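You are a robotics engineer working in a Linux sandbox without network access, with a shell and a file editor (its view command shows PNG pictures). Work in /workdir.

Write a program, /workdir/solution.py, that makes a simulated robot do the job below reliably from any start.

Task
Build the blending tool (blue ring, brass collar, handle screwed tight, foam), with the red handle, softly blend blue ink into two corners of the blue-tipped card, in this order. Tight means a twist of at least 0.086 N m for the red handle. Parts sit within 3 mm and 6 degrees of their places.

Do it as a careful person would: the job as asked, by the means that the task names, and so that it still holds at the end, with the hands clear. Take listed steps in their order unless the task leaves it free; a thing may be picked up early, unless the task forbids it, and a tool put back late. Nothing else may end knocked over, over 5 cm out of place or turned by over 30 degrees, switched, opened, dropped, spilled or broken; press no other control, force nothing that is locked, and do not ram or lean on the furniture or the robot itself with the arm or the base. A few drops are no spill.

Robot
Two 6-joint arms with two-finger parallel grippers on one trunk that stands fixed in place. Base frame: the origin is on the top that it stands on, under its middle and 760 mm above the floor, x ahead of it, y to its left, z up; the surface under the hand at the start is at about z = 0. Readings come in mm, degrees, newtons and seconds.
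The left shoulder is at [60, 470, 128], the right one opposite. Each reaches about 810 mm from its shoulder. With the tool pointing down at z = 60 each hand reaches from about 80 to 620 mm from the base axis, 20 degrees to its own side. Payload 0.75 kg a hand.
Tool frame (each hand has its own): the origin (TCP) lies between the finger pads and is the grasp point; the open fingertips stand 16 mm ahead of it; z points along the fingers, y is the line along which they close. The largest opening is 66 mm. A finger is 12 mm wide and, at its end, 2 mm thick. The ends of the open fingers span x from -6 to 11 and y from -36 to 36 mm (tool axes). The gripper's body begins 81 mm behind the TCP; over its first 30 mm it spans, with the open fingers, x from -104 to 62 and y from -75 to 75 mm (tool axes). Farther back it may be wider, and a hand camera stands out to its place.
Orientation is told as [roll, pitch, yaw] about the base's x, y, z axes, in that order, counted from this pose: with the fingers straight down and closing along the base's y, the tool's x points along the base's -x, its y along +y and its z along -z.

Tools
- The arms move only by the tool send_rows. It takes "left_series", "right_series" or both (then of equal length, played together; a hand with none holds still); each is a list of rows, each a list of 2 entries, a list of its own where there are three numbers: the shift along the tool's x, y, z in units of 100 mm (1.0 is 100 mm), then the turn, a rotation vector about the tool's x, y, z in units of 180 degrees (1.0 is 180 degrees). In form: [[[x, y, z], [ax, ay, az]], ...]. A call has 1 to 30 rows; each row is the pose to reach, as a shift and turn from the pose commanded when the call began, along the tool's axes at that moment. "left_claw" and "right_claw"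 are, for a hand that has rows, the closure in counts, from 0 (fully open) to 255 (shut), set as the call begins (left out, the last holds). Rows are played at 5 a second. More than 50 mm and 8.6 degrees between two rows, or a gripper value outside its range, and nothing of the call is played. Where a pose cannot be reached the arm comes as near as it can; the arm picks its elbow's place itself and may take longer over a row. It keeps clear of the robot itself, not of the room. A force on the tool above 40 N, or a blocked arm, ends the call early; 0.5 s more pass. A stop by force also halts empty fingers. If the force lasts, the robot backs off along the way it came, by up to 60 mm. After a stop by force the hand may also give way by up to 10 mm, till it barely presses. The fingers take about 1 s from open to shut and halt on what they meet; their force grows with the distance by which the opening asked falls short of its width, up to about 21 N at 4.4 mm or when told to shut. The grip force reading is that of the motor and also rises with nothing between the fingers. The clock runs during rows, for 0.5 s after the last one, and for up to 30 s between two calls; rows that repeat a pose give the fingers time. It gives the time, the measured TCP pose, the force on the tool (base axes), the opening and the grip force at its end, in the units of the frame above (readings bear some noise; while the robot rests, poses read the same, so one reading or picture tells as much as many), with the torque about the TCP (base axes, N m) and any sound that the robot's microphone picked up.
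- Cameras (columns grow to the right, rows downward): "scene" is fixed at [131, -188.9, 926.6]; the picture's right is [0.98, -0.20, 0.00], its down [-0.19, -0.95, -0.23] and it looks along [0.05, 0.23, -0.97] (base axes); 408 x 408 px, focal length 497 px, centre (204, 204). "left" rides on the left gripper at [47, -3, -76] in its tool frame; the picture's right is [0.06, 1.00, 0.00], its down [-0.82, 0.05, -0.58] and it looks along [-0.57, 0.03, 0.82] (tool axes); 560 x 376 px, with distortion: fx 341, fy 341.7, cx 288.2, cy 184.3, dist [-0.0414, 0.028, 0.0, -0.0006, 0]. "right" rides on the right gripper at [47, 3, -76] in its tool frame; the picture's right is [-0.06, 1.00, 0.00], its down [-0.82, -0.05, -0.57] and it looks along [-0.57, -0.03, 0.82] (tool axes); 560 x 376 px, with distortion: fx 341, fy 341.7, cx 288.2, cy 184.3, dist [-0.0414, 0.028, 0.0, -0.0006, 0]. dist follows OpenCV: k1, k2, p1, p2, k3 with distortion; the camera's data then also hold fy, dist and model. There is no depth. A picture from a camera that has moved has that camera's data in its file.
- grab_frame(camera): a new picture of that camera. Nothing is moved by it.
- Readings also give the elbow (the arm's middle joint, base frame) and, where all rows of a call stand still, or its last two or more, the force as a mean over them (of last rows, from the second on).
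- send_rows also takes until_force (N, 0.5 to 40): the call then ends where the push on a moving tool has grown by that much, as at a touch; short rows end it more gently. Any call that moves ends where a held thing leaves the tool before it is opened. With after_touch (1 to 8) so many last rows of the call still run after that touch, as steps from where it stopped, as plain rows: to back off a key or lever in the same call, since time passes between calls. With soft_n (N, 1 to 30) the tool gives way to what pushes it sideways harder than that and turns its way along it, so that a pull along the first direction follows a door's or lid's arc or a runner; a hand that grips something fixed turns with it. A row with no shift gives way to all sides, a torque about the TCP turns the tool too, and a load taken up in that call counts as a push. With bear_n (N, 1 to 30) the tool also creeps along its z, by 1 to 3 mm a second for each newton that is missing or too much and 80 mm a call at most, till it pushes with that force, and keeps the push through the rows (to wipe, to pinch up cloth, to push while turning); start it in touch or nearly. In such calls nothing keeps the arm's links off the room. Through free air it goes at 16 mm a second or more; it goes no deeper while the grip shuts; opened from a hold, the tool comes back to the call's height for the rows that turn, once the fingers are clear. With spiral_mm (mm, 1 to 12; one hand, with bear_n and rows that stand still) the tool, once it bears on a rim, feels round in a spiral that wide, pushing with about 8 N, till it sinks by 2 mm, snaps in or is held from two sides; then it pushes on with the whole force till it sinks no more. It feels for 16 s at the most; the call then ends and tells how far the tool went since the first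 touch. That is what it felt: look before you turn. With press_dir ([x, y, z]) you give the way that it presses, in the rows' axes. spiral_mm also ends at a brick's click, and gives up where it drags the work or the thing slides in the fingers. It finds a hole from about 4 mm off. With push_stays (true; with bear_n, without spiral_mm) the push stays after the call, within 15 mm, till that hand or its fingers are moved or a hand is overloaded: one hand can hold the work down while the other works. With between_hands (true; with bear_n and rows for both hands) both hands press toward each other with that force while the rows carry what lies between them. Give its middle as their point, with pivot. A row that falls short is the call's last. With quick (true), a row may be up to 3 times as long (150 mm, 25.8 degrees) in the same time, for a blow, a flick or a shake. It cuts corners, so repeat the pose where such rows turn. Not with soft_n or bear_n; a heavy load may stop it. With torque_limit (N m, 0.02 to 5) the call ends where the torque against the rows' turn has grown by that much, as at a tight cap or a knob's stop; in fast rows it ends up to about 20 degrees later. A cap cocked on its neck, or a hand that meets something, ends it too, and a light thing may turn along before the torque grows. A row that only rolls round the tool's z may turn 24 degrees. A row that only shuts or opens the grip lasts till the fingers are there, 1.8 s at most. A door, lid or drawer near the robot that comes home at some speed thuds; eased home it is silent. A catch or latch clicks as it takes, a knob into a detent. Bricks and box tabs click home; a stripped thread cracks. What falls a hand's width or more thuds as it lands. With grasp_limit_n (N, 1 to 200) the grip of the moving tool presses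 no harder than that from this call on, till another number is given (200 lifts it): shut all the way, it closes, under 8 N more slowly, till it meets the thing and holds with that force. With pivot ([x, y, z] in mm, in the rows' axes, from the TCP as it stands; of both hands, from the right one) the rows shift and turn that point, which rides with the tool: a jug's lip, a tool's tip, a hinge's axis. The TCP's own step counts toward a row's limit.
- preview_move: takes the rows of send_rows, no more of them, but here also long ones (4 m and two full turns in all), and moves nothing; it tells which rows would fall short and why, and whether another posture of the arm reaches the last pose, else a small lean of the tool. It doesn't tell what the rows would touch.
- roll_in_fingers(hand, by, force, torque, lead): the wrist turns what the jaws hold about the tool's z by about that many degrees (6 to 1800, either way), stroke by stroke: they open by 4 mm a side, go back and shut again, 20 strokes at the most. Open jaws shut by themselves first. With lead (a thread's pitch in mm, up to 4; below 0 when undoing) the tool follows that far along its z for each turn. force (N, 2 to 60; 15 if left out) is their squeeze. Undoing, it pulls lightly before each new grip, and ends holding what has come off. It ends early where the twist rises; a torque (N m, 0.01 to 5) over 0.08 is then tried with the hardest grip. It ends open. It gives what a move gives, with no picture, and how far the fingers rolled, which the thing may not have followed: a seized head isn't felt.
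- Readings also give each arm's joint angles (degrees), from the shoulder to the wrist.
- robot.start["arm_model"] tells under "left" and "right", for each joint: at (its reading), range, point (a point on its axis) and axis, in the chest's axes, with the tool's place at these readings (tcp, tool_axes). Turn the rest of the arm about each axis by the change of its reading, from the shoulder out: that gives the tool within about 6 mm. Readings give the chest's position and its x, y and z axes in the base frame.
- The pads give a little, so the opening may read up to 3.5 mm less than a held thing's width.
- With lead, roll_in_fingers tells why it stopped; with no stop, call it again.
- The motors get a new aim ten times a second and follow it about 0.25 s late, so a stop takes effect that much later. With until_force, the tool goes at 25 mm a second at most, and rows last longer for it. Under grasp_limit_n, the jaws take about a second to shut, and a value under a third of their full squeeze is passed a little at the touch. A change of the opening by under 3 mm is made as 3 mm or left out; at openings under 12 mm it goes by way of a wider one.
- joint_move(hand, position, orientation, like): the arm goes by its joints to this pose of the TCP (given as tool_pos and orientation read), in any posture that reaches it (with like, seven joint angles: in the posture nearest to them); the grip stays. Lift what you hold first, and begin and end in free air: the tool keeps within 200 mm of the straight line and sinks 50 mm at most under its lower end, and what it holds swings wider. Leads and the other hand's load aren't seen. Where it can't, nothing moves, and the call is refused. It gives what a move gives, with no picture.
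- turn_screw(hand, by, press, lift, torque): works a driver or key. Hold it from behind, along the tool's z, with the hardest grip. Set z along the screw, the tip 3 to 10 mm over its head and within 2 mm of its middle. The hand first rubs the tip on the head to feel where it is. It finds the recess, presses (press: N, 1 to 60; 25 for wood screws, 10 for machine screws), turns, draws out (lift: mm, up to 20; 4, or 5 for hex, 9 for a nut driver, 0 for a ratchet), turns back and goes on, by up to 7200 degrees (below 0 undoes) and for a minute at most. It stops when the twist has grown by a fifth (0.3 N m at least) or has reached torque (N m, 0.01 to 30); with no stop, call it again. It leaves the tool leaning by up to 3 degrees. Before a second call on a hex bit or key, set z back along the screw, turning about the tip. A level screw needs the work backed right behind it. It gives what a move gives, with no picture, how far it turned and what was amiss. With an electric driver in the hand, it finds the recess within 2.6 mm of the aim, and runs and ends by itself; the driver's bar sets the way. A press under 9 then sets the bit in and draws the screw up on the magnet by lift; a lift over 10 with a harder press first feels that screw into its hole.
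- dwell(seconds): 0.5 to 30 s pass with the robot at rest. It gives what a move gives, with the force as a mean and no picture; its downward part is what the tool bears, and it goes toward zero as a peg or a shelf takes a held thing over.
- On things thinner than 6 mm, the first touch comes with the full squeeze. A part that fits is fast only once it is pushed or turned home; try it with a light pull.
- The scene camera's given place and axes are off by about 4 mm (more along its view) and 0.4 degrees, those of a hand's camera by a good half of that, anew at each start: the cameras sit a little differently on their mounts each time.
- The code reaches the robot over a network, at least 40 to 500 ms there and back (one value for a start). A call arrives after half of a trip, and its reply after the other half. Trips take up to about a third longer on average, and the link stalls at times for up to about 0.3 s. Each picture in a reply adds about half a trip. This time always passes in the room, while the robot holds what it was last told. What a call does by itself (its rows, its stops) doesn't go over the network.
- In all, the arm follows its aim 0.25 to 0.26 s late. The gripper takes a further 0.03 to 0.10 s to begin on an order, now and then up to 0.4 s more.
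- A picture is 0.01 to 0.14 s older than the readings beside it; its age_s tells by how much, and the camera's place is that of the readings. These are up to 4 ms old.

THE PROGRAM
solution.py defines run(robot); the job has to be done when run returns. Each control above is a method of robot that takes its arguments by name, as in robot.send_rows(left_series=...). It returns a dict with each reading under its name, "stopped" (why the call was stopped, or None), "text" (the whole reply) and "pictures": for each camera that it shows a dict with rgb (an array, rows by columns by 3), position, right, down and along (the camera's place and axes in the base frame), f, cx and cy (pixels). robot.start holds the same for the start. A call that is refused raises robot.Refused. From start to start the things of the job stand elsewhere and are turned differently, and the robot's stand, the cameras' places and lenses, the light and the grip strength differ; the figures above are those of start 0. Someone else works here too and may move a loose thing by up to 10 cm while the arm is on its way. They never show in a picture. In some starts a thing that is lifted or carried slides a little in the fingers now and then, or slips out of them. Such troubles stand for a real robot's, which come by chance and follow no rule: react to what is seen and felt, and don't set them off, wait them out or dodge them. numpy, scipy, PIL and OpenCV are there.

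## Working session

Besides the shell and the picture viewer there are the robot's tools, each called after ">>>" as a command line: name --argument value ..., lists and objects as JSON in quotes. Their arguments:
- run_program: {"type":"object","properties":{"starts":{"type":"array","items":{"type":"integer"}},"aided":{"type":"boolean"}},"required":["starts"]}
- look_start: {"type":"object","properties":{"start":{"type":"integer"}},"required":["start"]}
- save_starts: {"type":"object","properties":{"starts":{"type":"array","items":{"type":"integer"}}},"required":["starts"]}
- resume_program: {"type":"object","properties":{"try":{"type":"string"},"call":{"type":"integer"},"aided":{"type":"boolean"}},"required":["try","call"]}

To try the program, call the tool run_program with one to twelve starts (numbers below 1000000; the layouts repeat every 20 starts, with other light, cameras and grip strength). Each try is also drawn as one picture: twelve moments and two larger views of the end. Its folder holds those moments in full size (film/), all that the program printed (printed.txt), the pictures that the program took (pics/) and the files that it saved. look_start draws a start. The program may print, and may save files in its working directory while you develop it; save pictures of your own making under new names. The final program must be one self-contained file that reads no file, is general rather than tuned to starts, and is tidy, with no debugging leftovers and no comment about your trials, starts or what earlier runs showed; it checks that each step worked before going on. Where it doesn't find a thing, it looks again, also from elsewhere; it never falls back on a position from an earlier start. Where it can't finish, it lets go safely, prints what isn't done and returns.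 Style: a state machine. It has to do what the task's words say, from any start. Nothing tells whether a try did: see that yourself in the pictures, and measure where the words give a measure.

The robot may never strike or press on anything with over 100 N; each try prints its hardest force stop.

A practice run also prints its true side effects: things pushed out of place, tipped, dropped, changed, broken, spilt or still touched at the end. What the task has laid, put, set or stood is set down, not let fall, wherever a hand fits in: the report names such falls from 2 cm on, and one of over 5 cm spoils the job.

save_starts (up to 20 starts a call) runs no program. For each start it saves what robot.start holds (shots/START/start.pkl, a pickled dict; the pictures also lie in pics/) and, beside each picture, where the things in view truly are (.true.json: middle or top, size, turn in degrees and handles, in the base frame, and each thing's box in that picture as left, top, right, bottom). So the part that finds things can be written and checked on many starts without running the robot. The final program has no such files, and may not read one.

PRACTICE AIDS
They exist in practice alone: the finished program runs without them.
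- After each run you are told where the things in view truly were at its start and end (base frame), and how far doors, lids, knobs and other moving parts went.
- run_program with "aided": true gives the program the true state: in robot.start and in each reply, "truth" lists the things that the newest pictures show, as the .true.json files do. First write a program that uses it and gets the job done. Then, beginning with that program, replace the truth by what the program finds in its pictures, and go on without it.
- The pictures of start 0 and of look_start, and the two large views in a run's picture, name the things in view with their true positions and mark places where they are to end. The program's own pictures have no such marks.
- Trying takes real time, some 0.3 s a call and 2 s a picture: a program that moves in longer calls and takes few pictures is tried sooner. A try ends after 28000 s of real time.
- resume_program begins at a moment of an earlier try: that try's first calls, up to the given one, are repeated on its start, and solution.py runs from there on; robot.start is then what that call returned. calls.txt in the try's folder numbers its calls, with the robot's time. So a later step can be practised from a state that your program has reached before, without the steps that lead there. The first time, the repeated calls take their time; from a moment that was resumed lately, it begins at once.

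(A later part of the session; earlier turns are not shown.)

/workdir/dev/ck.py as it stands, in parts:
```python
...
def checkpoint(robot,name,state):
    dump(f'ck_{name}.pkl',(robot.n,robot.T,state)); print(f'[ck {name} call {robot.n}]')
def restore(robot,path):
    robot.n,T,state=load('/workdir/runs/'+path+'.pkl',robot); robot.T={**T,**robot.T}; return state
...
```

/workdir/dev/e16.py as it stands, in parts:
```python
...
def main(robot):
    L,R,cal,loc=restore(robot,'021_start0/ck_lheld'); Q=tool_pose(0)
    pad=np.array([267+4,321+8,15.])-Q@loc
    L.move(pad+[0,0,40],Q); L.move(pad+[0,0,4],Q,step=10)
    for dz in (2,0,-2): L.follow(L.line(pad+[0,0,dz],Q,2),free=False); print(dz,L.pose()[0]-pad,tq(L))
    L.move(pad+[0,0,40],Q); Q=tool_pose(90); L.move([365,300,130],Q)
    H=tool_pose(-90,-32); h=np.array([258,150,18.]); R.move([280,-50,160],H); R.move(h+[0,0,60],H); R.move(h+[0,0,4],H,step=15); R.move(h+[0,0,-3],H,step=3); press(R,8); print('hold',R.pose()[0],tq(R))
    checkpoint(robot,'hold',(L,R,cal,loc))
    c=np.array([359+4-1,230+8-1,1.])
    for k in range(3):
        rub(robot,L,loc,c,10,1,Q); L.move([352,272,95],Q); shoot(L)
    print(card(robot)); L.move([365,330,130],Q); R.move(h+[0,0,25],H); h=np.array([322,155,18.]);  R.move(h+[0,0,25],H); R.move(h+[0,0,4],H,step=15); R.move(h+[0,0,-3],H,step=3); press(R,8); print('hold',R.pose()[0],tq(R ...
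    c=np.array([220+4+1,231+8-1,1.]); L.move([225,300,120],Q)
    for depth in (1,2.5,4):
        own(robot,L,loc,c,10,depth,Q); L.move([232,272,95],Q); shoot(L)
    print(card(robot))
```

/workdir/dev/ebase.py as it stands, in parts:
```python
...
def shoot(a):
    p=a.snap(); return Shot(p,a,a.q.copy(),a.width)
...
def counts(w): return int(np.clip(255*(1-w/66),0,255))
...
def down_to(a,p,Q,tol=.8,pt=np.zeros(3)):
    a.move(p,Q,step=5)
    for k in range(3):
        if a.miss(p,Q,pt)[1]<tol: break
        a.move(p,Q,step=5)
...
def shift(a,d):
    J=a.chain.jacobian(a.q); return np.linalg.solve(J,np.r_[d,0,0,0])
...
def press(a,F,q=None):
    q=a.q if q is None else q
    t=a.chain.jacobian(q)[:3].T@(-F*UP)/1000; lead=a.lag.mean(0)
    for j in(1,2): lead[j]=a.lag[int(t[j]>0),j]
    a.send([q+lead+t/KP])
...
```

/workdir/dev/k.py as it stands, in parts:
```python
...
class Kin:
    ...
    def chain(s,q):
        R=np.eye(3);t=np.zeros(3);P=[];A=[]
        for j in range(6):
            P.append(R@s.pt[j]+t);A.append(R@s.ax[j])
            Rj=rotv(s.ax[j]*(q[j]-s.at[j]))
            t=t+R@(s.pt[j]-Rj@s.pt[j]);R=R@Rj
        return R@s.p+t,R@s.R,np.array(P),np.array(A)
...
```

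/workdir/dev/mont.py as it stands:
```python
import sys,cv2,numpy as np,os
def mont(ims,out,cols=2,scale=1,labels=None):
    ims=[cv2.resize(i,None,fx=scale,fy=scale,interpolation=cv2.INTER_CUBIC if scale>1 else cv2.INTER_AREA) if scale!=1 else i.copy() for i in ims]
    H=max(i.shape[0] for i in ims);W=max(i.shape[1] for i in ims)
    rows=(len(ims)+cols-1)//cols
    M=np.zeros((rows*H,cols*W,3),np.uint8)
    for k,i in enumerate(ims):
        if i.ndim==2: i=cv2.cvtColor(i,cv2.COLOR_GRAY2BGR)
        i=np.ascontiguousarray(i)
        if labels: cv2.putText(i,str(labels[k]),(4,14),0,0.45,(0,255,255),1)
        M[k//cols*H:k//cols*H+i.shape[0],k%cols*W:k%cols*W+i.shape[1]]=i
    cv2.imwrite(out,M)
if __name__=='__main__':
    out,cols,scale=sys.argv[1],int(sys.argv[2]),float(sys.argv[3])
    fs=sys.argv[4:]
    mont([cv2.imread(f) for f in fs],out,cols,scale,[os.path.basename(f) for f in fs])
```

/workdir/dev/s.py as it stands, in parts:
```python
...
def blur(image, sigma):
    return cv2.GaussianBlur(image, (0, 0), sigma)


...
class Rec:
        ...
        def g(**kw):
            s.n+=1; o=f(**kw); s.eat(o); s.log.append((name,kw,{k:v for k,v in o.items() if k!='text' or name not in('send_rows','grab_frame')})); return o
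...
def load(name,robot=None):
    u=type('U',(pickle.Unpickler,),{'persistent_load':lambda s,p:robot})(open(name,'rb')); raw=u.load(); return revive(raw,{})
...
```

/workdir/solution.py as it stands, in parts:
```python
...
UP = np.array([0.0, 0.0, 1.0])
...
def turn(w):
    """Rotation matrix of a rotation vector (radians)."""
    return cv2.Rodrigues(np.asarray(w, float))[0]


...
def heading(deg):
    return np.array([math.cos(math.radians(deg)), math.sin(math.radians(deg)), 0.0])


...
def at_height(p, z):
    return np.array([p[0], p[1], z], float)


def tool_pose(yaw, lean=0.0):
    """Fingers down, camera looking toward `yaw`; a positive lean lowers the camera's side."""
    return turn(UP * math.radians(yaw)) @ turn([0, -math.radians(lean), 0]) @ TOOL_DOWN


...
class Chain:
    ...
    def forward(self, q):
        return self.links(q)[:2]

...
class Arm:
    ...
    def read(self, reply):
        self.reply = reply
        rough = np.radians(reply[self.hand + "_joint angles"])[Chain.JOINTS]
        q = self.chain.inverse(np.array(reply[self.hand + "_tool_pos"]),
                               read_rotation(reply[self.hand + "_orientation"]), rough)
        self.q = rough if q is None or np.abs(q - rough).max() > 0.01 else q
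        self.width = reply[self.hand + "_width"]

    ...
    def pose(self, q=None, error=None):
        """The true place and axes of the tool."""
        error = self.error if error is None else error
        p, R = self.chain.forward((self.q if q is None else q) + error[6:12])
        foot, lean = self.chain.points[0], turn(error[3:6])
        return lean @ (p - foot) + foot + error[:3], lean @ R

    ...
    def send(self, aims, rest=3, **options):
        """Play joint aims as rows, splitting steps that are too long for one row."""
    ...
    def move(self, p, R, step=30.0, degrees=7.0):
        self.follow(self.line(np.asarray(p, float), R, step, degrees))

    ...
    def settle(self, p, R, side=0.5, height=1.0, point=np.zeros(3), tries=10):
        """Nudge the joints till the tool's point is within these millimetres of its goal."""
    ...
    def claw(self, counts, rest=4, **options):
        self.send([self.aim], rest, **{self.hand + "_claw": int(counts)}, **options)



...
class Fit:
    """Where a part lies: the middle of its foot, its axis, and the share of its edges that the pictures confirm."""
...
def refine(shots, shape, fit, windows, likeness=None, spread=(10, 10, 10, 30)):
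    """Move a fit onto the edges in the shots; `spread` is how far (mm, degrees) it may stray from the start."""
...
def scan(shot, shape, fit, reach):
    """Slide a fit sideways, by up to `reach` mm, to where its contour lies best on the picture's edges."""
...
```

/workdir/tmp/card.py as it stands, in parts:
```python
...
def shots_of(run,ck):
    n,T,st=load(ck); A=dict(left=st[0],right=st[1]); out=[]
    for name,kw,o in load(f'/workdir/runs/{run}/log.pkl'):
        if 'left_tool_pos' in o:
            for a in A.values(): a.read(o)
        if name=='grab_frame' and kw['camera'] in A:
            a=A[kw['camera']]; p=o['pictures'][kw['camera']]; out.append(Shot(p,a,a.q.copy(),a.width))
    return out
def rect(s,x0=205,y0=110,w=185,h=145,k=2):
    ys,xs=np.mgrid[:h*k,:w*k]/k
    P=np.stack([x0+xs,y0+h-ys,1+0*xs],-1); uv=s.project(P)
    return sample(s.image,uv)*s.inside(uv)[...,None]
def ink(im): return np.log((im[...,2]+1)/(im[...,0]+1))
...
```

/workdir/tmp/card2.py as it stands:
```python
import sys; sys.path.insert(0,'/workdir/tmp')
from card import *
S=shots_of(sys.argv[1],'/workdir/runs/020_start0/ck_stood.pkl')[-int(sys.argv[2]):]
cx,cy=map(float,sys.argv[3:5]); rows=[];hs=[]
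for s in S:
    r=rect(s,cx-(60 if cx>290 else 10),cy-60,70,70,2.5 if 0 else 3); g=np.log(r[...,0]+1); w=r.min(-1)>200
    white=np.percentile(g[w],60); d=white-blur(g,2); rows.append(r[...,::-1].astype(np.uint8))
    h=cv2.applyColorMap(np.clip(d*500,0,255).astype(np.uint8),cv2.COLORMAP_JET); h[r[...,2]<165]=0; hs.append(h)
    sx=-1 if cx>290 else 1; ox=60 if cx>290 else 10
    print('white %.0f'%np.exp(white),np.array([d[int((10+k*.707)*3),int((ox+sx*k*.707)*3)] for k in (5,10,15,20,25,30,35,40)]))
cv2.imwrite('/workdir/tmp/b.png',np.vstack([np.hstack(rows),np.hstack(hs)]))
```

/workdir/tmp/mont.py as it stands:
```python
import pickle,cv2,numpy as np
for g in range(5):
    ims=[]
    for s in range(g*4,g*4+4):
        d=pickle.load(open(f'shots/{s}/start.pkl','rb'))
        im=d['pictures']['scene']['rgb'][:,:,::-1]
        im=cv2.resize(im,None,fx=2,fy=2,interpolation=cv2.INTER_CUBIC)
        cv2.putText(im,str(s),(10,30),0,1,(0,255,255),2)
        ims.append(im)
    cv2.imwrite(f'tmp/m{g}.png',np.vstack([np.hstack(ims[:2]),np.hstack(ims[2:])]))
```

>>> resume_program --try "027_start0" --call 431 --aided true

```text
start 0: the program ran to its end; ended at 771 s after 62 calls; force stops 0; side effects: blender kit is still touched; card is still touched; picture: runs/028_start0/film.png
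truly, at the start (base frame, mm): wooden head middle [345.0, -118.0, 22.0], turned -4.0 degrees; blue ring middle [258.0, -61.0, 4.0], turned 131.0 degrees; brass collar middle [419.0, -17.0, 4.0], turned -79.0 degrees; fresh foam disc middle [260.0, -131.0, 12.0], turned -83.0 degrees; red handle middle [184.0, -60.0, 9.0], turned 156.0 degrees; white card with a blue corner middle [289.0, 177.0, 1.0], its own corners [[220.0, 231.0, 0.0], [219.0, 123.0, 0.0], [359.0, 122.0, 0.0], [359.0, 230.0, 0.0]], 100% lying open; blue foam pad middle [342.0, 99.0, 19.0], turned -84.0 degrees; blending tool for blue ink middle [303.0, 94.0, 13.0], turned -84.0 degrees; black ink pad lid middle [504.0, 35.0, 12.0], turned -106.0 degrees; black ink pad middle [504.0, 35.0, 8.0], turned -106.0 degrees; teal ink pad lid middle [500.0, 160.0, 12.0], turned -87.0 degrees; rubber stamp middle [505.0, -100.0, 12.0], turned -76.0 degrees; teal ink pad middle [500.0, 160.0, 8.0], turned -87.0 degrees; heat tool switch middle [355.0, -386.0, 55.0], turned to -12.0 degrees (shut -12.0, open 12.0); blending parts board middle [238.0, -161.0, 9.0], turned 97.0 degrees; craft heat tool middle [296.0, -385.0, 25.0], turned -90.0 degrees
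truly, at the end (base frame, mm): wooden head middle [381.0, 246.0, 85.0], turned -171.0 degrees; blue ring middle [381.0, 246.0, 86.0], turned -31.0 degrees; brass collar middle [382.0, 247.0, 94.0], turned 116.0 degrees; fresh foam disc middle [376.0, 244.0, 60.0], turned 23.0 degrees; red handle middle [382.0, 252.0, 126.0], turned -21.0 degrees; white card with a blue corner middle [294.0, 185.0, 0.0], its own corners [[215.0, 226.0, 0.0], [235.0, 119.0, 0.0], [372.0, 144.0, 0.0], [353.0, 251.0, 0.0]], 100% lying open; blending tool for blue ink middle [303.0, 94.0, 13.0], turned -84.0 degrees; yellow ink pad lid middle [504.0, 282.0, 12.0], turned -97.0 degrees; yellow ink pad middle [504.0, 282.0, 8.0], turned -97.0 degrees; blue ink pad middle [267.0, 321.0, 8.0], turned -44.0 degrees; blue ink pad lid middle [343.0, 385.0, 7.0], turned -49.0 degrees; teal ink pad lid middle [500.0, 160.0, 12.0], turned -87.0 degrees; teal ink pad middle [500.0, 160.0, 8.0], turned -87.0 degrees; red ink pad lid middle [500.0, 405.0, 12.0], turned -79.0 degrees; blending tool for yellow ink middle [595.0, 300.0, 42.0], turned -90.0 degrees; black ink pad lid middle [504.0, 35.0, 12.0], turned -106.0 degrees
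truly, parts that move: heat tool switch turns from -12 (shut) to 12 (open) degrees: -12 at the start, -12 to -12 on the way, -12 at the end; rubber roller turns from 0 (shut) to 360 (open) degrees: 1.8 at the start, 1.8 to 1.8 on the way, 1.8 at the end
[[11.17 10.06  9.06  7.87  6.96  4.74  3.84  1.23  0.44 -0.07 -0.27]
 [ 3.4   3.3   4.2   3.7   4.2   3.7   3.6   4.4   3.7   6.7  11.6 ]]
contact 28.121584617599858
start err [ 0.9  -0.4   0.57] end [-2.92 -0.95 -0.7 ] z 3.88 [-6.5  4.9  1.7]
start err [-2.73 -1.16  1.5 ] end [ -9.59 -18.71   5.46] z 2.04 [-17.9  -7.   11.4]
start err [ 0.56 -0.84 -0.37] end [-0.73 -2.01 -0.02] z 4.56 [-8.1  5.7  1.5]
start err [ 0.03 -2.09  1.45] end [-1.44 -4.76  2.9 ] z -0.52 [-7.6  2.4  6.5]
start err [ 0.24 -0.1  -0.93] end [-0.46 -0.38  0.74] z 5.32 [ 7.3 -6.8 -3. ]
start err [ 0.92 -0.21 -0.03] end [ -6.62 -12.68   5.04] z 1.62 [  0.5 -14.4   2.8]
start err [-0.63 -2.32  3.16] end [ 0.94 -7.24  5.71] z 2.29 [-8.8  1.1  9.3]
start err [ 1.12 -0.8   1.  ] end [-3.2  -5.43  4.52] z 1.1 [-10.8   1.8   7.8]
start err [-0.92 -0.57  0.35] end [ 0.02 -5.01  6.52] z 3.1 [ 5.9 -8.3  2.4]
[[215.0, 226.0, 0.0], [235.0, 119.0, 0.0], [372.0, 144.0, 0.0], [353.0, 251.0, 0.0]]
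```

```bash
cd /workdir; python tmp/card2.py 028_start0 6 361 246
```

```text
white 239 [0.72 0.44 0.1  0.54 0.57 0.49 5.3  5.48]
white 235 [0.47 0.04 0.36 0.7  0.76 0.64 2.54 5.46]
white 237 [0.24 0.35 0.72 1.02 0.98 0.81 0.84 5.47]
white 229 [0.36 0.55 0.9  1.11 1.09 1.   1.75 5.44]
white 242 [0.4  0.65 0.95 1.15 1.17 1.04 5.04 5.49]
white 237 [0.45 0.71 1.01 1.21 1.26 1.08 5.42 5.47]
```

View /workdir/tmp/b.png

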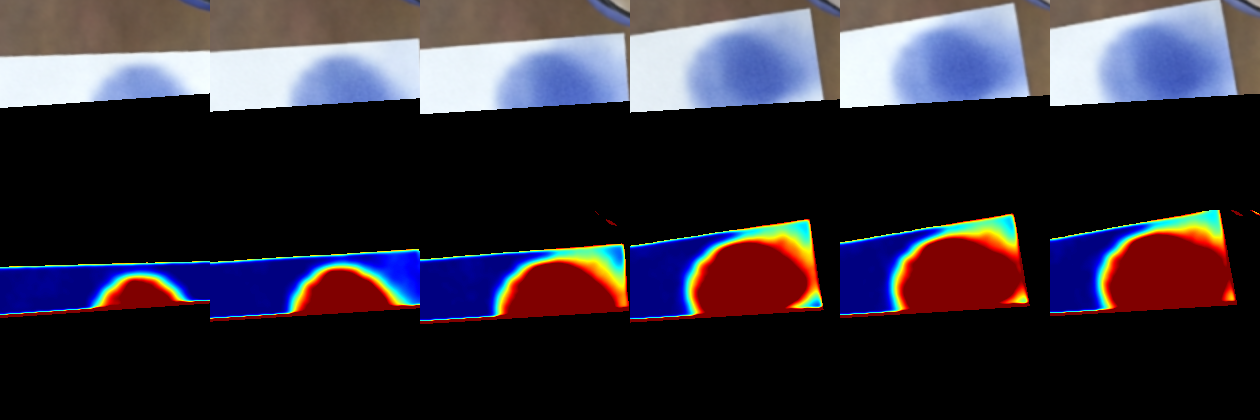

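```bash
cd /workdir
ls runs/024_start0/film; python -c "
import cv2,glob,numpy as np
F=sorted(glob.glob('runs/024_start0/film/*.png'))[-6:]
cv2.imwrite('tmp/b.png',np.hstack([cv2.resize(cv2.imread(f)[70:170,200:300],None,fx=2,fy=2,interpolation=cv2.INTER_CUBIC) for f in F]))"
```

```text
00_597s.png
01_597s.png
02_631s.png
03_631s.png
04_666s.png
05_666s.png
06_702s.png
07_702s.png
08_740s.png
09_740s.png
10_754s.png
11_754s.png
```

View /workdir/tmp/b.png

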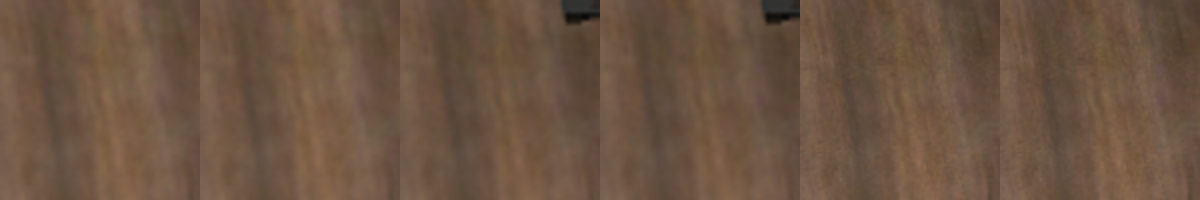

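```bash
cd /workdir; python -c "
import cv2,glob,numpy as np
F=sorted(glob.glob('runs/024_start0/film/*.png'))[-6::2]; o=[]
for f in F:
    a=cv2.imread(f); k=a.shape[0]/408; o.append(cv2.resize(a[int(70*k):int(170*k),int(200*k):int(300*k)],(300,300),interpolation=cv2.INTER_CUBIC))
print(a.shape); cv2.imwrite('tmp/b.png',np.hstack(o))"
```

```text
(400, 640, 3)
```

View /workdir/tmp/b.png

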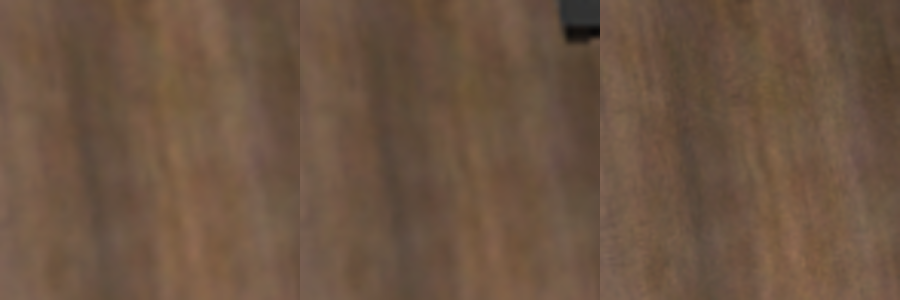

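```bash
cd /workdir; python -c "
import cv2,glob,numpy as np
F=sorted(glob.glob('runs/024_start0/film/*.png'))[-6::2]; o=[]
for f in F:
    a=cv2.imread(f); o.append(cv2.resize(a[65:165,315:415],(300,300),interpolation=cv2.INTER_CUBIC))
cv2.imwrite('tmp/b.png',np.hstack(o))"
```

```text
(no output)
```

View /workdir/tmp/b.png

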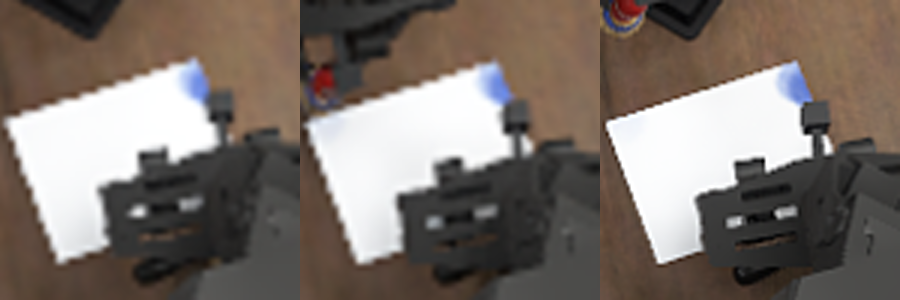

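```bash
cd /workdir; cat > dev/e19.py <<'EOF'
def tq(a): return np.round(a.reply[a.hand+'_ft_force'],1)
def card(robot): return robot.T['white card with a blue corner']['own_corners']
def resync(L): L.aim=L.q+L.lag.mean(0); L.aim[1:3]=L.q[1:3]+L.lag[0,1:3]
def zrow(z): return [[0,0,z/100],[0,0,0]]
def tap(robot,L,p,Q,F=3):
    L.move(p+[0,0,35],Q,step=12); L.move(p+[0,0,12],Q,step=5); L.send([L.aim+shift(L,[0,0,-2])],1); f0=tq(L); t0=L.reply['time_s']
    L.read(robot.send_rows(left_series=[zrow(k) for k in range(1,21)]+[zrow(-15),zrow(-30),zrow(-30)],until_force=F,after_touch=3)); print(f0,L.pose()[0]-p,tq(L),round(L.reply['time_s']-t0,1),L.reply['stopped']); resync(L)
    L.move(p+[0,0,45],Q,step=10)
def rub(robot,L,p,out,r,F,Q,per=26):
    at=lambda k:r*(turn(UP*2*math.pi*k/per)@out)
    L.move(p+at(0)+[0,0,25],Q,step=15); L.move(p+at(0)+[0,0,7],Q,step=6); z0=L.pose()[0][2]
    for k in range(4):
        z=L.pose()[0][2]; L.read(robot.send_rows(left_series=[zrow(0)]*5,bear_n=F)); print(round(L.pose()[0][2]-p[2],1),tq(L)[2],end=', ')
        if z-L.pose()[0][2]<.7 and k: break
    A=L.chain.forward(L.q)[1]
    rows=[[(Q.T@(at(k)-at(0))/100).tolist(),[0,0,0]] for k in range(1,per+3)]
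    L.read(robot.send_rows(left_series=rows,bear_n=F)); print('end',L.pose()[0]-p-at(per+2),tq(L),L.reply['stopped'],end=' ')
    L.read(robot.send_rows(left_series=[zrow(-15),zrow(-25),zrow(-35),zrow(-35)])); print(L.pose()[0]-p); resync(L)
def hold(R,h):
    H=tool_pose(-90,-32); R.move(h+[0,0,25],H); R.move(h+[0,0,4],H,step=8); R.move(h+[0,0,-3],H,step=3); press(R,14); print('hold',R.pose()[0],tq(R))
def main(robot):
    L,R,cal,loc=restore(robot,'027_start0/ck_lhead'); Q=tool_pose(0)
    pad=np.array([267+4,321+8,15.])-Q@loc
    L.move(pad+[0,0,55],Q,step=15); shoot(L); tap(robot,L,pad,Q); shoot(L)
    Q=tool_pose(90); L.move([365,300,100],Q,step=15)
    H=tool_pose(-90,-32); h=np.array([256,146,15.]); R.claw(counts(40)); R.move([280,-50,160],H); R.move(h+[0,0,60],H); hold(R,h)
    c=np.array([359+4-1.5,230+8-1.5,0.5])-Q@loc
    for k in range(3):
        rub(robot,L,c,heading(45),13,2,Q); L.move([392,240,90],tool_pose(90,-15),step=15); shoot(L); print(robot.T['wooden head']['centre'],robot.T['wooden head']['tilt'],card(robot)[3])
    for k in range(3):
        tap(robot,L,pad,tool_pose(0)); shoot(L)
    print(card(robot))
EOF
cat src/*.py dev/ck.py dev/ebase.py dev/e19.py > solution.py
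```

```text
(no output)
```

>>> resume_program --try "027_start0" --call 414 --aided true

```text
start 0: the program crashed; ended at 650 s after 5 calls; force stops 1, the hardest at 46 N; side effects: blender blue was pushed out of place; picture: runs/029_start0/film.png
truly, at the start (base frame, mm): wooden head middle [345.0, -118.0, 22.0], turned -4.0 degrees; blue ring middle [258.0, -61.0, 4.0], turned 131.0 degrees; brass collar middle [419.0, -17.0, 4.0], turned -79.0 degrees; fresh foam disc middle [260.0, -131.0, 12.0], turned -83.0 degrees; red handle middle [184.0, -60.0, 9.0], turned 156.0 degrees; white card with a blue corner middle [289.0, 177.0, 1.0], its own corners [[220.0, 231.0, 0.0], [219.0, 123.0, 0.0], [359.0, 122.0, 0.0], [359.0, 230.0, 0.0]], 100% lying open; blue foam pad middle [342.0, 99.0, 19.0], turned -84.0 degrees; blending tool for blue ink middle [303.0, 94.0, 13.0], turned -84.0 degrees; black ink pad lid middle [504.0, 35.0, 12.0], turned -106.0 degrees; black ink pad middle [504.0, 35.0, 8.0], turned -106.0 degrees; teal ink pad lid middle [500.0, 160.0, 12.0], turned -87.0 degrees; rubber stamp middle [505.0, -100.0, 12.0], turned -76.0 degrees; teal ink pad middle [500.0, 160.0, 8.0], turned -87.0 degrees; heat tool switch middle [355.0, -386.0, 55.0], turned to -12.0 degrees (shut -12.0, open 12.0); blending parts board middle [238.0, -161.0, 9.0], turned 97.0 degrees; craft heat tool middle [296.0, -385.0, 25.0], turned -90.0 degrees
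truly, at the end (base frame, mm): wooden head middle [270.0, 316.0, 36.0], turned 82.0 degrees; blue ring middle [270.0, 316.0, 38.0], turned -140.0 degrees; brass collar middle [269.0, 315.0, 46.0], turned 7.0 degrees; fresh foam disc middle [275.0, 320.0, 12.0], turned -84.0 degrees; red handle middle [267.0, 314.0, 78.0], turned -130.0 degrees; white card with a blue corner middle [290.0, 177.0, 1.0], its own corners [[220.0, 231.0, 0.0], [220.0, 123.0, 0.0], [360.0, 123.0, 0.0], [360.0, 231.0, 0.0]], 100% lying open; blue ink pad middle [286.0, 365.0, 8.0], turned -41.0 degrees; blue ink pad lid middle [354.0, 398.0, 7.0], turned -44.0 degrees; heat tool switch middle [355.0, -386.0, 55.0], turned to -12.0 degrees (shut -12.0, open 12.0); craft heat tool middle [296.0, -385.0, 25.0], turned -90.0 degrees; blending tool for blue ink middle [323.0, 132.0, 13.0], turned 73.0 degrees; blank white card middle [275.0, 525.0, 1.0], its own corners [[203.0, 575.0, 0.0], [208.0, 467.0, 0.0], [348.0, 475.0, 0.0], [342.0, 583.0, 0.0]], 100% lying open; ink roller middle [267.0, -270.0, 7.0], turned -90.0 degrees; rubber roller middle [335.0, -270.0, 16.0], turned to 1.8 degrees (shut 0.0, open 360.0); blue foam pad middle [354.0, 108.0, 18.0], turned 73.0 degrees; yellow ink pad lid middle [504.0, 282.0, 12.0], turned -97.0 degrees
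truly, parts that move: heat tool switch turns from -12 (shut) to 12 (open) degrees: -12 at the start, -12 to -12 on the way, -12 at the end; rubber roller turns from 0 (shut) to 360 (open) degrees: 1.8 at the start, 1.8 to 1.8 on the way, 1.8 at the end
Traceback (most recent call last):
  File "solution.py", line 818, in run
    try: main(robot)
         ~~~~^^^^^^^
  File "solution.py", line 925, in main
    L.move(pad+[0,0,55],Q,step=15); shoot(L); tap(robot,L,pad,Q); shoot(L)
                                              ~~~^^^^^^^^^^^^^^^
  File "solution.py", line 907, in tap
    L.move(p+[0,0,35],Q,step=12); L.move(p+[0,0,12],Q,step=5); L.send([L.aim+shift(L,[0,0,-2])],1); f0=tq(L); t0=L.reply['time_s']
                                  ~~~~~~^^^^^^^^^^^^^^^^^^^^^
  File "solution.py", line 308, in move
    self.follow(self.line(np.asarray(p, float), R, step, degrees))
    ~~~~~~~~~~~^^^^^^^^^^^^^^^^^^^^^^^^^^^^^^^^^^^^^^^^^^^^^^^^^^^
  File "solution.py", line 295, in follow
    self.send(aims, rest)
    ~~~~~~~~~^^^^^^^^^^^^
  File "solution.py", line 283, in send
    raise Trouble(f"the {self.hand} hand was stopped: {self.reply['stopped']}")
<run_path>.Trouble: the left hand was stopped: stopped in row 5 (left hand): the force on the tool passed its limit at 46 N (the readings are from after the stop); the commanded pose is now the measured one
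```

```bash
cd /workdir/dev; python -c "
from s import *
n,T,(L,R,cal,loc)=load('../runs/027_start0/ck_lhead.pkl')
for run in ('029','027'):
  k=0
  for n,kw,o in load(f'../runs/{run}_start0/log.pkl'):
    if 'left_tool_pos' in o and n!='grab_frame':
        L.read(o)
        if run=='029' or 640<o['time_s']<652: print(run,n,len(kw.get('left_series',[])),o['time_s'],L.pose()[0],o['left_width'],o['left_grasp_force'],o['left_ft_force'],o.get('stopped'),[(k,o[k]) for k in o if 'sound' in k or 'hear' in k])
"; cd ..; python dev/mont.py tmp/b.png 2 1 $(ls runs/029_start0/pics/*left.png | tail -2)
```

```text
029 start 0 641.0 [287.03  -7.45  77.15] 17.9 21.3 [0.6, -1.4, -6.3] None []
029 send_rows 20 645.6 [271.99 282.14  93.82] 14.8 20.6 [6.2, -7.0, -1.1] None []
029 send_rows 6 647.4 [270.7  327.79  94.51] 14.8 21.6 [6.0, -6.2, -0.4] None []
029 send_rows 5 649.0 [273.08 324.59  82.55] 14.1 20.5 [-6.5, 1.1, 26.6] None []
029 send_rows 9 650.4 [274.6  322.28  77.4 ] 16.0 21.0 [-1.1, 2.0, 7.3] stopped in row 5 (left hand): the force on the tool passed its limit at 46 N (the readings are from after the stop); the commanded pose is now the measured one []
027 send_rows 6 640.5 [287.56  -9.25  95.03] 29.6 21.1 [1.7, -4.8, -4.6] None []
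027 send_rows 15 644.1 [271.65 326.02 101.15] 29.6 20.8 [5.8, -4.8, -2.2] None []
027 send_rows 5 645.7 [272.2  326.75  66.3 ] 29.6 20.8 [0.4, -0.1, 4.5] None []
027 send_rows 5 647.2 [272.37 327.1   52.88] 29.6 21.6 [0.7, 1.1, 4.2] None []
027 send_rows 7 649.2 [272.84 326.57  47.38] 29.6 21.3 [0.6, 1.2, 6.5] None []
027 send_rows 3 650.4 [272.74 326.59  47.18] 29.6 20.7 [1.3, 1.0, 8.4] None []
027 send_rows 3 651.5 [273.05 326.3   47.07] 29.6 20.8 [0.3, 0.1, 13.2] None []
```

View /workdir/tmp/b.png

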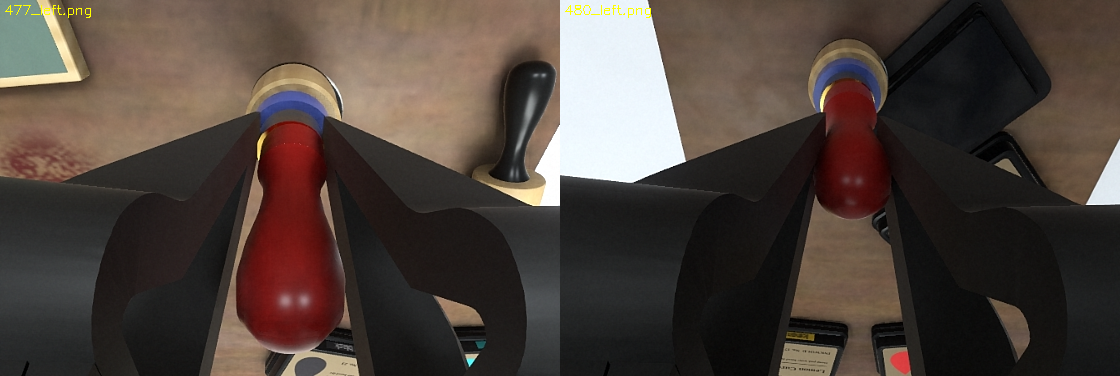

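```bash
cd /workdir
python - <<'EOF'
s=open('dev/e19.py').read()
s=s.replace("""    L,R,cal,loc=restore(robot,'027_start0/ck_lhead'); Q=tool_pose(0)
""","""    L,R,cal,spot=restore(robot,'020_start0/ck_stood'); g=np.array([289,-8,5.6]); S=[]
    for yaw in(60,-30):
        Q=tool_pose(yaw,0); L.move(at_height(g,135)-8*heading(yaw),Q); S.append(shoot(L))
    f=refine(S,H3,scan(S[-1],H3,Fit(g),14),(1.5,1,.7,.5),spread=(5,5,.3,1)); print('tool',f.foot,f.support)
    Q=tool_pose(0); L.claw(counts(36)); p=f.at(35+19)-2*Q[:,0]
    L.move(p+[0,0,60],Q); L.settle(p+[0,0,60],Q,.7,3); down_to(L,p,Q); L.settle(p,Q,.6,1.5); L.claw(255,6)
    tp,tR=L.pose(); loc=tR.T@(f.at(-5.6)-tp); print(loc,L.width); L.move(p+[0,0,70],Q,step=12); print(L.width)
""").replace("L.move(pad+[0,0,55],Q,step=15); shoot(L); tap(robot,L,pad,Q); shoot(L)","L.move(pad+[0,0,55],Q,step=15); print(L.width); shoot(L); checkpoint(robot,'atpad',(L,R,cal,loc)); tap(robot,L,pad,Q); shoot(L)").replace("[365,300,100]","[365,300,130]").replace("L.move([392,240,90],tool_pose(90,-15),step=15)","L.move([392,240,100],tool_pose(90,-15),step=15)").replace("tap(robot,L,pad,tool_pose(0)); shoot(L)","L.move(pad+[0,0,50],tool_pose(0),step=15); tap(robot,L,pad,tool_pose(0)); shoot(L)")
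open('dev/e19.py','w').write(s)
EOF
cat src/*.py dev/ck.py dev/ebase.py dev/e19.py > solution.py
```

```text
(no output)
```

>>> resume_program --try "020_start0" --call 383 --aided true

```text
start 0: the program ran to its end; ended at 759 s after 85 calls; force stops 0; side effects: kit collar is still touched; picture: runs/030_start0/film.png
truly, at the start (base frame, mm): wooden head middle [345.0, -118.0, 22.0], turned -4.0 degrees; blue ring middle [258.0, -61.0, 4.0], turned 131.0 degrees; brass collar middle [419.0, -17.0, 4.0], turned -79.0 degrees; fresh foam disc middle [260.0, -131.0, 12.0], turned -83.0 degrees; red handle middle [184.0, -60.0, 9.0], turned 156.0 degrees; white card with a blue corner middle [289.0, 177.0, 1.0], its own corners [[220.0, 231.0, 0.0], [219.0, 123.0, 0.0], [359.0, 122.0, 0.0], [359.0, 230.0, 0.0]], 100% lying open; blue foam pad middle [342.0, 99.0, 19.0], turned -84.0 degrees; blending tool for blue ink middle [303.0, 94.0, 13.0], turned -84.0 degrees; black ink pad lid middle [504.0, 35.0, 12.0], turned -106.0 degrees; black ink pad middle [504.0, 35.0, 8.0], turned -106.0 degrees; teal ink pad lid middle [500.0, 160.0, 12.0], turned -87.0 degrees; rubber stamp middle [505.0, -100.0, 12.0], turned -76.0 degrees; teal ink pad middle [500.0, 160.0, 8.0], turned -87.0 degrees; heat tool switch middle [355.0, -386.0, 55.0], turned to -12.0 degrees (shut -12.0, open 12.0); blending parts board middle [238.0, -161.0, 9.0], turned 97.0 degrees; craft heat tool middle [296.0, -385.0, 25.0], turned -90.0 degrees
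truly, at the end (base frame, mm): wooden head middle [270.0, 322.0, 88.0], turned 58.0 degrees; blue ring middle [270.0, 322.0, 89.0], turned -163.0 degrees; brass collar middle [270.0, 322.0, 97.0], turned -17.0 degrees; fresh foam disc middle [274.0, 323.0, 63.0], turned -108.0 degrees; red handle middle [271.0, 323.0, 129.0], turned -144.0 degrees; white card with a blue corner middle [290.0, 176.0, 1.0], its own corners [[221.0, 231.0, 0.0], [219.0, 123.0, 0.0], [359.0, 121.0, 0.0], [360.0, 229.0, 0.0]], 100% lying open; blending tool for blue ink middle [303.0, 94.0, 13.0], turned -84.0 degrees; blue ink pad middle [263.0, 323.0, 8.0], turned -44.0 degrees; blue ink pad lid middle [343.0, 385.0, 7.0], turned -49.0 degrees; blank white card middle [275.0, 525.0, 1.0], its own corners [[203.0, 575.0, 0.0], [208.0, 467.0, 0.0], [348.0, 475.0, 0.0], [342.0, 583.0, 0.0]], 100% lying open; teal ink pad lid middle [500.0, 160.0, 12.0], turned -87.0 degrees; teal ink pad middle [500.0, 160.0, 8.0], turned -87.0 degrees; yellow ink pad lid middle [504.0, 282.0, 12.0], turned -97.0 degrees; yellow ink pad middle [504.0, 282.0, 8.0], turned -97.0 degrees; red ink pad lid middle [500.0, 405.0, 12.0], turned -79.0 degrees; red ink pad middle [500.0, 405.0, 8.0], turned -79.0 degrees
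truly, parts that move: heat tool switch turns from -12 (shut) to 12 (open) degrees: -12 at the start, -12 to -12 on the way, -12 at the end; rubber roller turns from 0 (shut) to 360 (open) degrees: 1.8 at the start, 1.8 to 1.8 on the way, 1.8 at the end
tool [287.7   -9.74   5.69] 0.7023837330590803
[ 2.53 -0.72 57.25] 16.7
16.7
16.7
[ck atpad call 404]
[0.6 0.5 5.3] [-3.47  0.77 44.43] [ 1.3 -0.5 -7.7] 4.2 None
hold [257.14 146.93  14.96] [ 5.5 15.1 18.1]
3.6 3.4, -0.1 9.4, -0.1 4.5, end [ 1.25 -3.07 -0.34] [ 9.9 -7.3  3.9] None [ 0.01 13.33 22.51]
[386.0, 225.0, 72.0] 16 [360.0, 230.0, 0.0]
7.1 3.2, 3.0 3.1, -0.1 7.9, -0.1 5.7, end [ 2.12 -3.7  -0.36] [10.2 -8.6  4.4] None [-0.95 13.77 22.01]
[390.0, 224.0, 73.0] 15 [360.0, 229.0, 0.0]
6.5 4.1, 2.8 4.5, -0.1 5.9, -0.4 6.2, end [ 3.8  -2.83 -0.35] [10.5 -7.   5.3] None [ 0.64 13.53 22.82]
[387.0, 225.0, 71.0] 15 [360.0, 229.0, 0.0]
[0.3 0.3 4.9] [-3.06 -0.79 43.42] [ 1.7 -1.3 -7.7] 4.2 None
[-0.6  0.   4.3] [-4.57  1.53 43.86] [ 2.1 -1.2 -8.3] 4.2 None
[ 0.7 -0.5  4.1] [-2.16  0.36 44.95] [ 0.9 -1.8 -7. ] 4.0 None
[[221.0, 231.0, 0.0], [219.0, 123.0, 0.0], [359.0, 121.0, 0.0], [360.0, 229.0, 0.0]]
```

```bash
cd /workdir; python - <<'EOF'
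import sys; sys.path.insert(0,'/workdir/tmp')
from card import *
S=shots_of('030_start0','/workdir/runs/020_start0/ck_stood.pkl')
print(len(S))
top=[cv2.resize(np.ascontiguousarray(S[k].rgb[10:130,230:350,::-1]),(210,210)) for k in (2,3,7,8,9)]
rows=[];hs=[]
for s in S[4:7]:
    r=rect(s,303,178,70,70,3); g=np.log(r[...,0]+1); w=r.min(-1)>200
    white=np.percentile(g[w],70); d=white-blur(g,2); rows.append(r[...,::-1].astype(np.uint8))
    h=cv2.applyColorMap(np.clip(d*350,0,255).astype(np.uint8),cv2.COLORMAP_JET); h[r[...,2]<165]=0; hs.append(h)
    print('white %.0f'%np.exp(white),np.array([d[int((10+k*.707)*3),int((60-k*.707)*3)] for k in (5,10,15,20,25,30,35,40)]))
cv2.imwrite('tmp/b.png',np.vstack([np.hstack(top+[top[0]*0]),np.hstack(rows+hs)]))
EOF
```

```text
10
white 219 [0.25 0.12 0.08 0.06 0.04 0.04 0.03 0.03]
white 234 [0.27 0.11 0.08 0.06 0.04 0.04 0.03 0.02]
white 205 [0.33 0.18 0.14 0.12 0.1  0.1  0.09 0.08]
```

View /workdir/tmp/b.png

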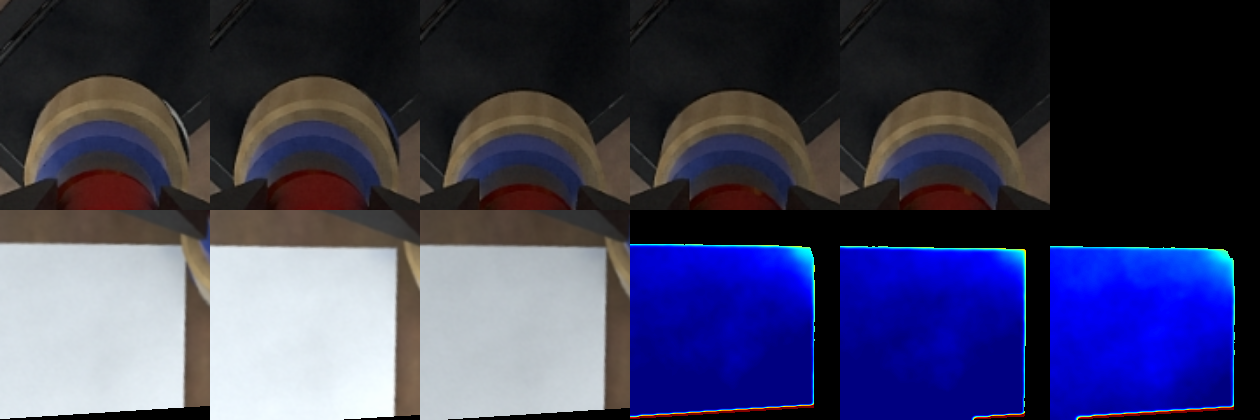

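```bash
cd /workdir
python - <<'EOF'
s=open('dev/e19.py').read()
s=s[:s.index('def main')]+'''def main(robot):
    L,R,cal,loc=restore(robot,'030_start0/ck_atpad'); Q0=tool_pose(0); Q=tool_pose(90)
    pad=np.array([267+4,321+8,15.])-Q0@loc
    H=tool_pose(-90,-32); h=np.array([256,146,15.]); R.claw(counts(40)); R.move([280,-50,160],H); R.move(h+[0,0,60],H); hold(R,h)
    c=np.array([359+4-1.5,230+8-1.5,0.5])-Q@loc
    for taps,F in ((1,3),(0,4),(0,4),(3,3),(0,3),(-1,3),(0,3)):
        if taps: L.move(pad+[0,0,50],Q0,step=15)
        for k in range(taps): tap(robot,L,pad,Q0)
        if taps<0: L.move(pad+[0,0,4],Q0,step=8); L.read(robot.send_rows(left_series=[zrow(0)]*20,bear_n=6)); print('long',tq(L)); L.read(robot.send_rows(left_series=[zrow(-15),zrow(-30),zrow(-45),zrow(-45)])); resync(L)
        if taps: L.move([365,280,120],Q,step=15)
        rub(robot,L,c,heading(45),13,F,Q); L.move([392,240,100],tool_pose(90,-15),step=15); shoot(L)
    print(card(robot),robot.T['wooden head'])
'''
open('dev/e20.py','w').write(s)
EOF
cat src/*.py dev/ck.py dev/ebase.py dev/e20.py > solution.py
cat > tmp/card3.py <<'EOF'
import sys; sys.path.insert(0,'/workdir/tmp')
from card import *
S=shots_of(sys.argv[1],'/workdir/runs/020_start0/ck_stood.pkl')[-int(sys.argv[2]):]
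rows=[];hs=[]
for s in S:
    r=rect(s,303,178,70,70,2); w=r[...,2]>140; d=blur(ink(r)*w,1.5)/(blur(w*1.,1.5)+1e-6); d-=np.percentile(d[w],25); rows.append(r[...,::-1].astype(np.uint8))
    ys,xs=np.nonzero(w); k=np.argmax(xs-ys); x,y=xs[k],ys[k]
    h=cv2.applyColorMap(np.clip(d*400,0,255).astype(np.uint8),cv2.COLORMAP_JET); h[~w]=0; hs.append(h)
    print('white %.0f'%np.percentile(r[...,2][w],70),np.array([d[int(y+k*1.414),int(x-k*1.414)] for k in (4,10,15,20,25,30,35,40)]))
cv2.imwrite('/workdir/tmp/b.png',np.vstack([np.hstack(rows),np.hstack(hs)]))
EOF
```

```text
(no output)
```

>>> resume_program --try "030_start0" --call 404 --aided true

```text
start 0: the program ran to its end; ended at 836 s after 94 calls; force stops 0; side effects: kit collar is still touched; picture: runs/031_start0/film.png
truly, at the start (base frame, mm): wooden head middle [345.0, -118.0, 22.0], turned -4.0 degrees; blue ring middle [258.0, -61.0, 4.0], turned 131.0 degrees; brass collar middle [419.0, -17.0, 4.0], turned -79.0 degrees; fresh foam disc middle [260.0, -131.0, 12.0], turned -83.0 degrees; red handle middle [184.0, -60.0, 9.0], turned 156.0 degrees; white card with a blue corner middle [289.0, 177.0, 1.0], its own corners [[220.0, 231.0, 0.0], [219.0, 123.0, 0.0], [359.0, 122.0, 0.0], [359.0, 230.0, 0.0]], 100% lying open; blue foam pad middle [342.0, 99.0, 19.0], turned -84.0 degrees; blending tool for blue ink middle [303.0, 94.0, 13.0], turned -84.0 degrees; black ink pad lid middle [504.0, 35.0, 12.0], turned -106.0 degrees; black ink pad middle [504.0, 35.0, 8.0], turned -106.0 degrees; teal ink pad lid middle [500.0, 160.0, 12.0], turned -87.0 degrees; rubber stamp middle [505.0, -100.0, 12.0], turned -76.0 degrees; teal ink pad middle [500.0, 160.0, 8.0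], turned -87.0 degrees; heat tool switch middle [355.0, -386.0, 55.0], turned to -12.0 degrees (shut -12.0, open 12.0); blending parts board middle [238.0, -161.0, 9.0], turned 97.0 degrees; craft heat tool middle [296.0, -385.0, 25.0], turned -90.0 degrees
truly, at the end (base frame, mm): wooden head middle [389.0, 224.0, 72.0], turned 151.0 degrees; blue ring middle [389.0, 224.0, 73.0], turned -71.0 degrees; brass collar middle [389.0, 226.0, 81.0], turned 75.0 degrees; red handle middle [389.0, 235.0, 112.0], turned -54.0 degrees; white card with a blue corner middle [289.0, 163.0, 1.0], its own corners [[230.0, 229.0, 0.0], [211.0, 123.0, 0.0], [348.0, 98.0, 0.0], [367.0, 204.0, 0.0]], 100% lying open; blending tool for blue ink middle [303.0, 94.0, 13.0], turned -84.0 degrees; yellow ink pad lid middle [504.0, 282.0, 12.0], turned -97.0 degrees; yellow ink pad middle [504.0, 282.0, 8.0], turned -97.0 degrees; teal ink pad lid middle [500.0, 160.0, 12.0], turned -87.0 degrees; teal ink pad middle [500.0, 160.0, 8.0], turned -87.0 degrees; blue ink pad middle [262.0, 324.0, 8.0], turned -44.0 degrees; blue ink pad lid middle [343.0, 385.0, 7.0], turned -49.0 degrees; red ink pad lid middle [500.0, 405.0, 12.0], turned -79.0 degrees; blending tool for yellow ink middle [595.0, 300.0, 42.0], turned -90.0 degrees; black ink pad lid middle [504.0, 35.0, 12.0], turned -106.0 degrees; black ink pad middle [504.0, 35.0, 8.0], turned -106.0 degrees
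truly, parts that move: heat tool switch turns from -12 (shut) to 12 (open) degrees: -12 at the start, -12 to -12 on the way, -12 at the end; rubber roller turns from 0 (shut) to 360 (open) degrees: 1.8 at the start, 1.8 to 1.8 on the way, 1.8 at the end
hold [256.44 146.74  14.96] [ 3.4 12.3 16.1]
[0.2 1.1 5.6] [-3.16 -0.49 43.12] [ 2.4  0.3 -7.1] 4.2 None
0.2 5.8, -0.2 8.1, end [ 0.12 -6.26 -0.11] [  9.5 -10.3   7.3] None [-2.86 12.7  20.96]
0.0 6.2, -0.2 8.5, end [ 3.02 -6.45 -0.4 ] [10.1 -9.6  7.6] None [-0.47 12.41 19.68]
-0.2 8.0, -0.4 8.0, end [ 2.65 -6.09 -0.36] [ 9.5 -9.1  7.8] None [-0.75 12.37 20.42]
[1.2 1.2 5.2] [-3.99  1.25 45.13] [ 1.  -0.9 -6.9] 3.9 None
[ 0.8 -1.   5.1] [-3.29  0.77 43.43] [ 2.2 -0.5 -7. ] 3.9 None
[1.  0.9 4.8] [-4.2   1.85 45.03] [ 1.5 -0.4 -6.6] 3.9 None
-0.2 6.4, -0.4 6.1, end [ 1.6  -5.63 -0.35] [ 9.1 -9.1  6.8] None [-1.37 13.33 19.93]
2.8 3.6, -0.5 10.8, -0.4 4.3, end [ 2.34 -6.28 -0.46] [10.  -9.2  7.1] None [-0.55 11.99 20.1 ]
long [-1.7  1.   9.7]
0.1 5.5, -0.3 9.3, end [ 0.79 -3.65 -0.44] [ 9.4 -9.4  7.2] None [-1.59 13.83 20.03]
3.2 3.2, -0.1 7.4, -0.1 6.0, end [ 1.25 -3.97 -0.2 ] [ 9.6 -8.3  5.4] None [-1.42 13.82 19.97]
[[230.0, 229.0, 0.0], [211.0, 123.0, 0.0], [348.0, 98.0, 0.0], [367.0, 204.0, 0.0]] {'name': 'wooden head', 'centre': [389.0, 224.0, 72.0], 'size': [31.0, 31.0, 43.0], 'yaw': 151.0, 'tilt': 15, 'foot_top_z': [46.0, 98.0]}
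```

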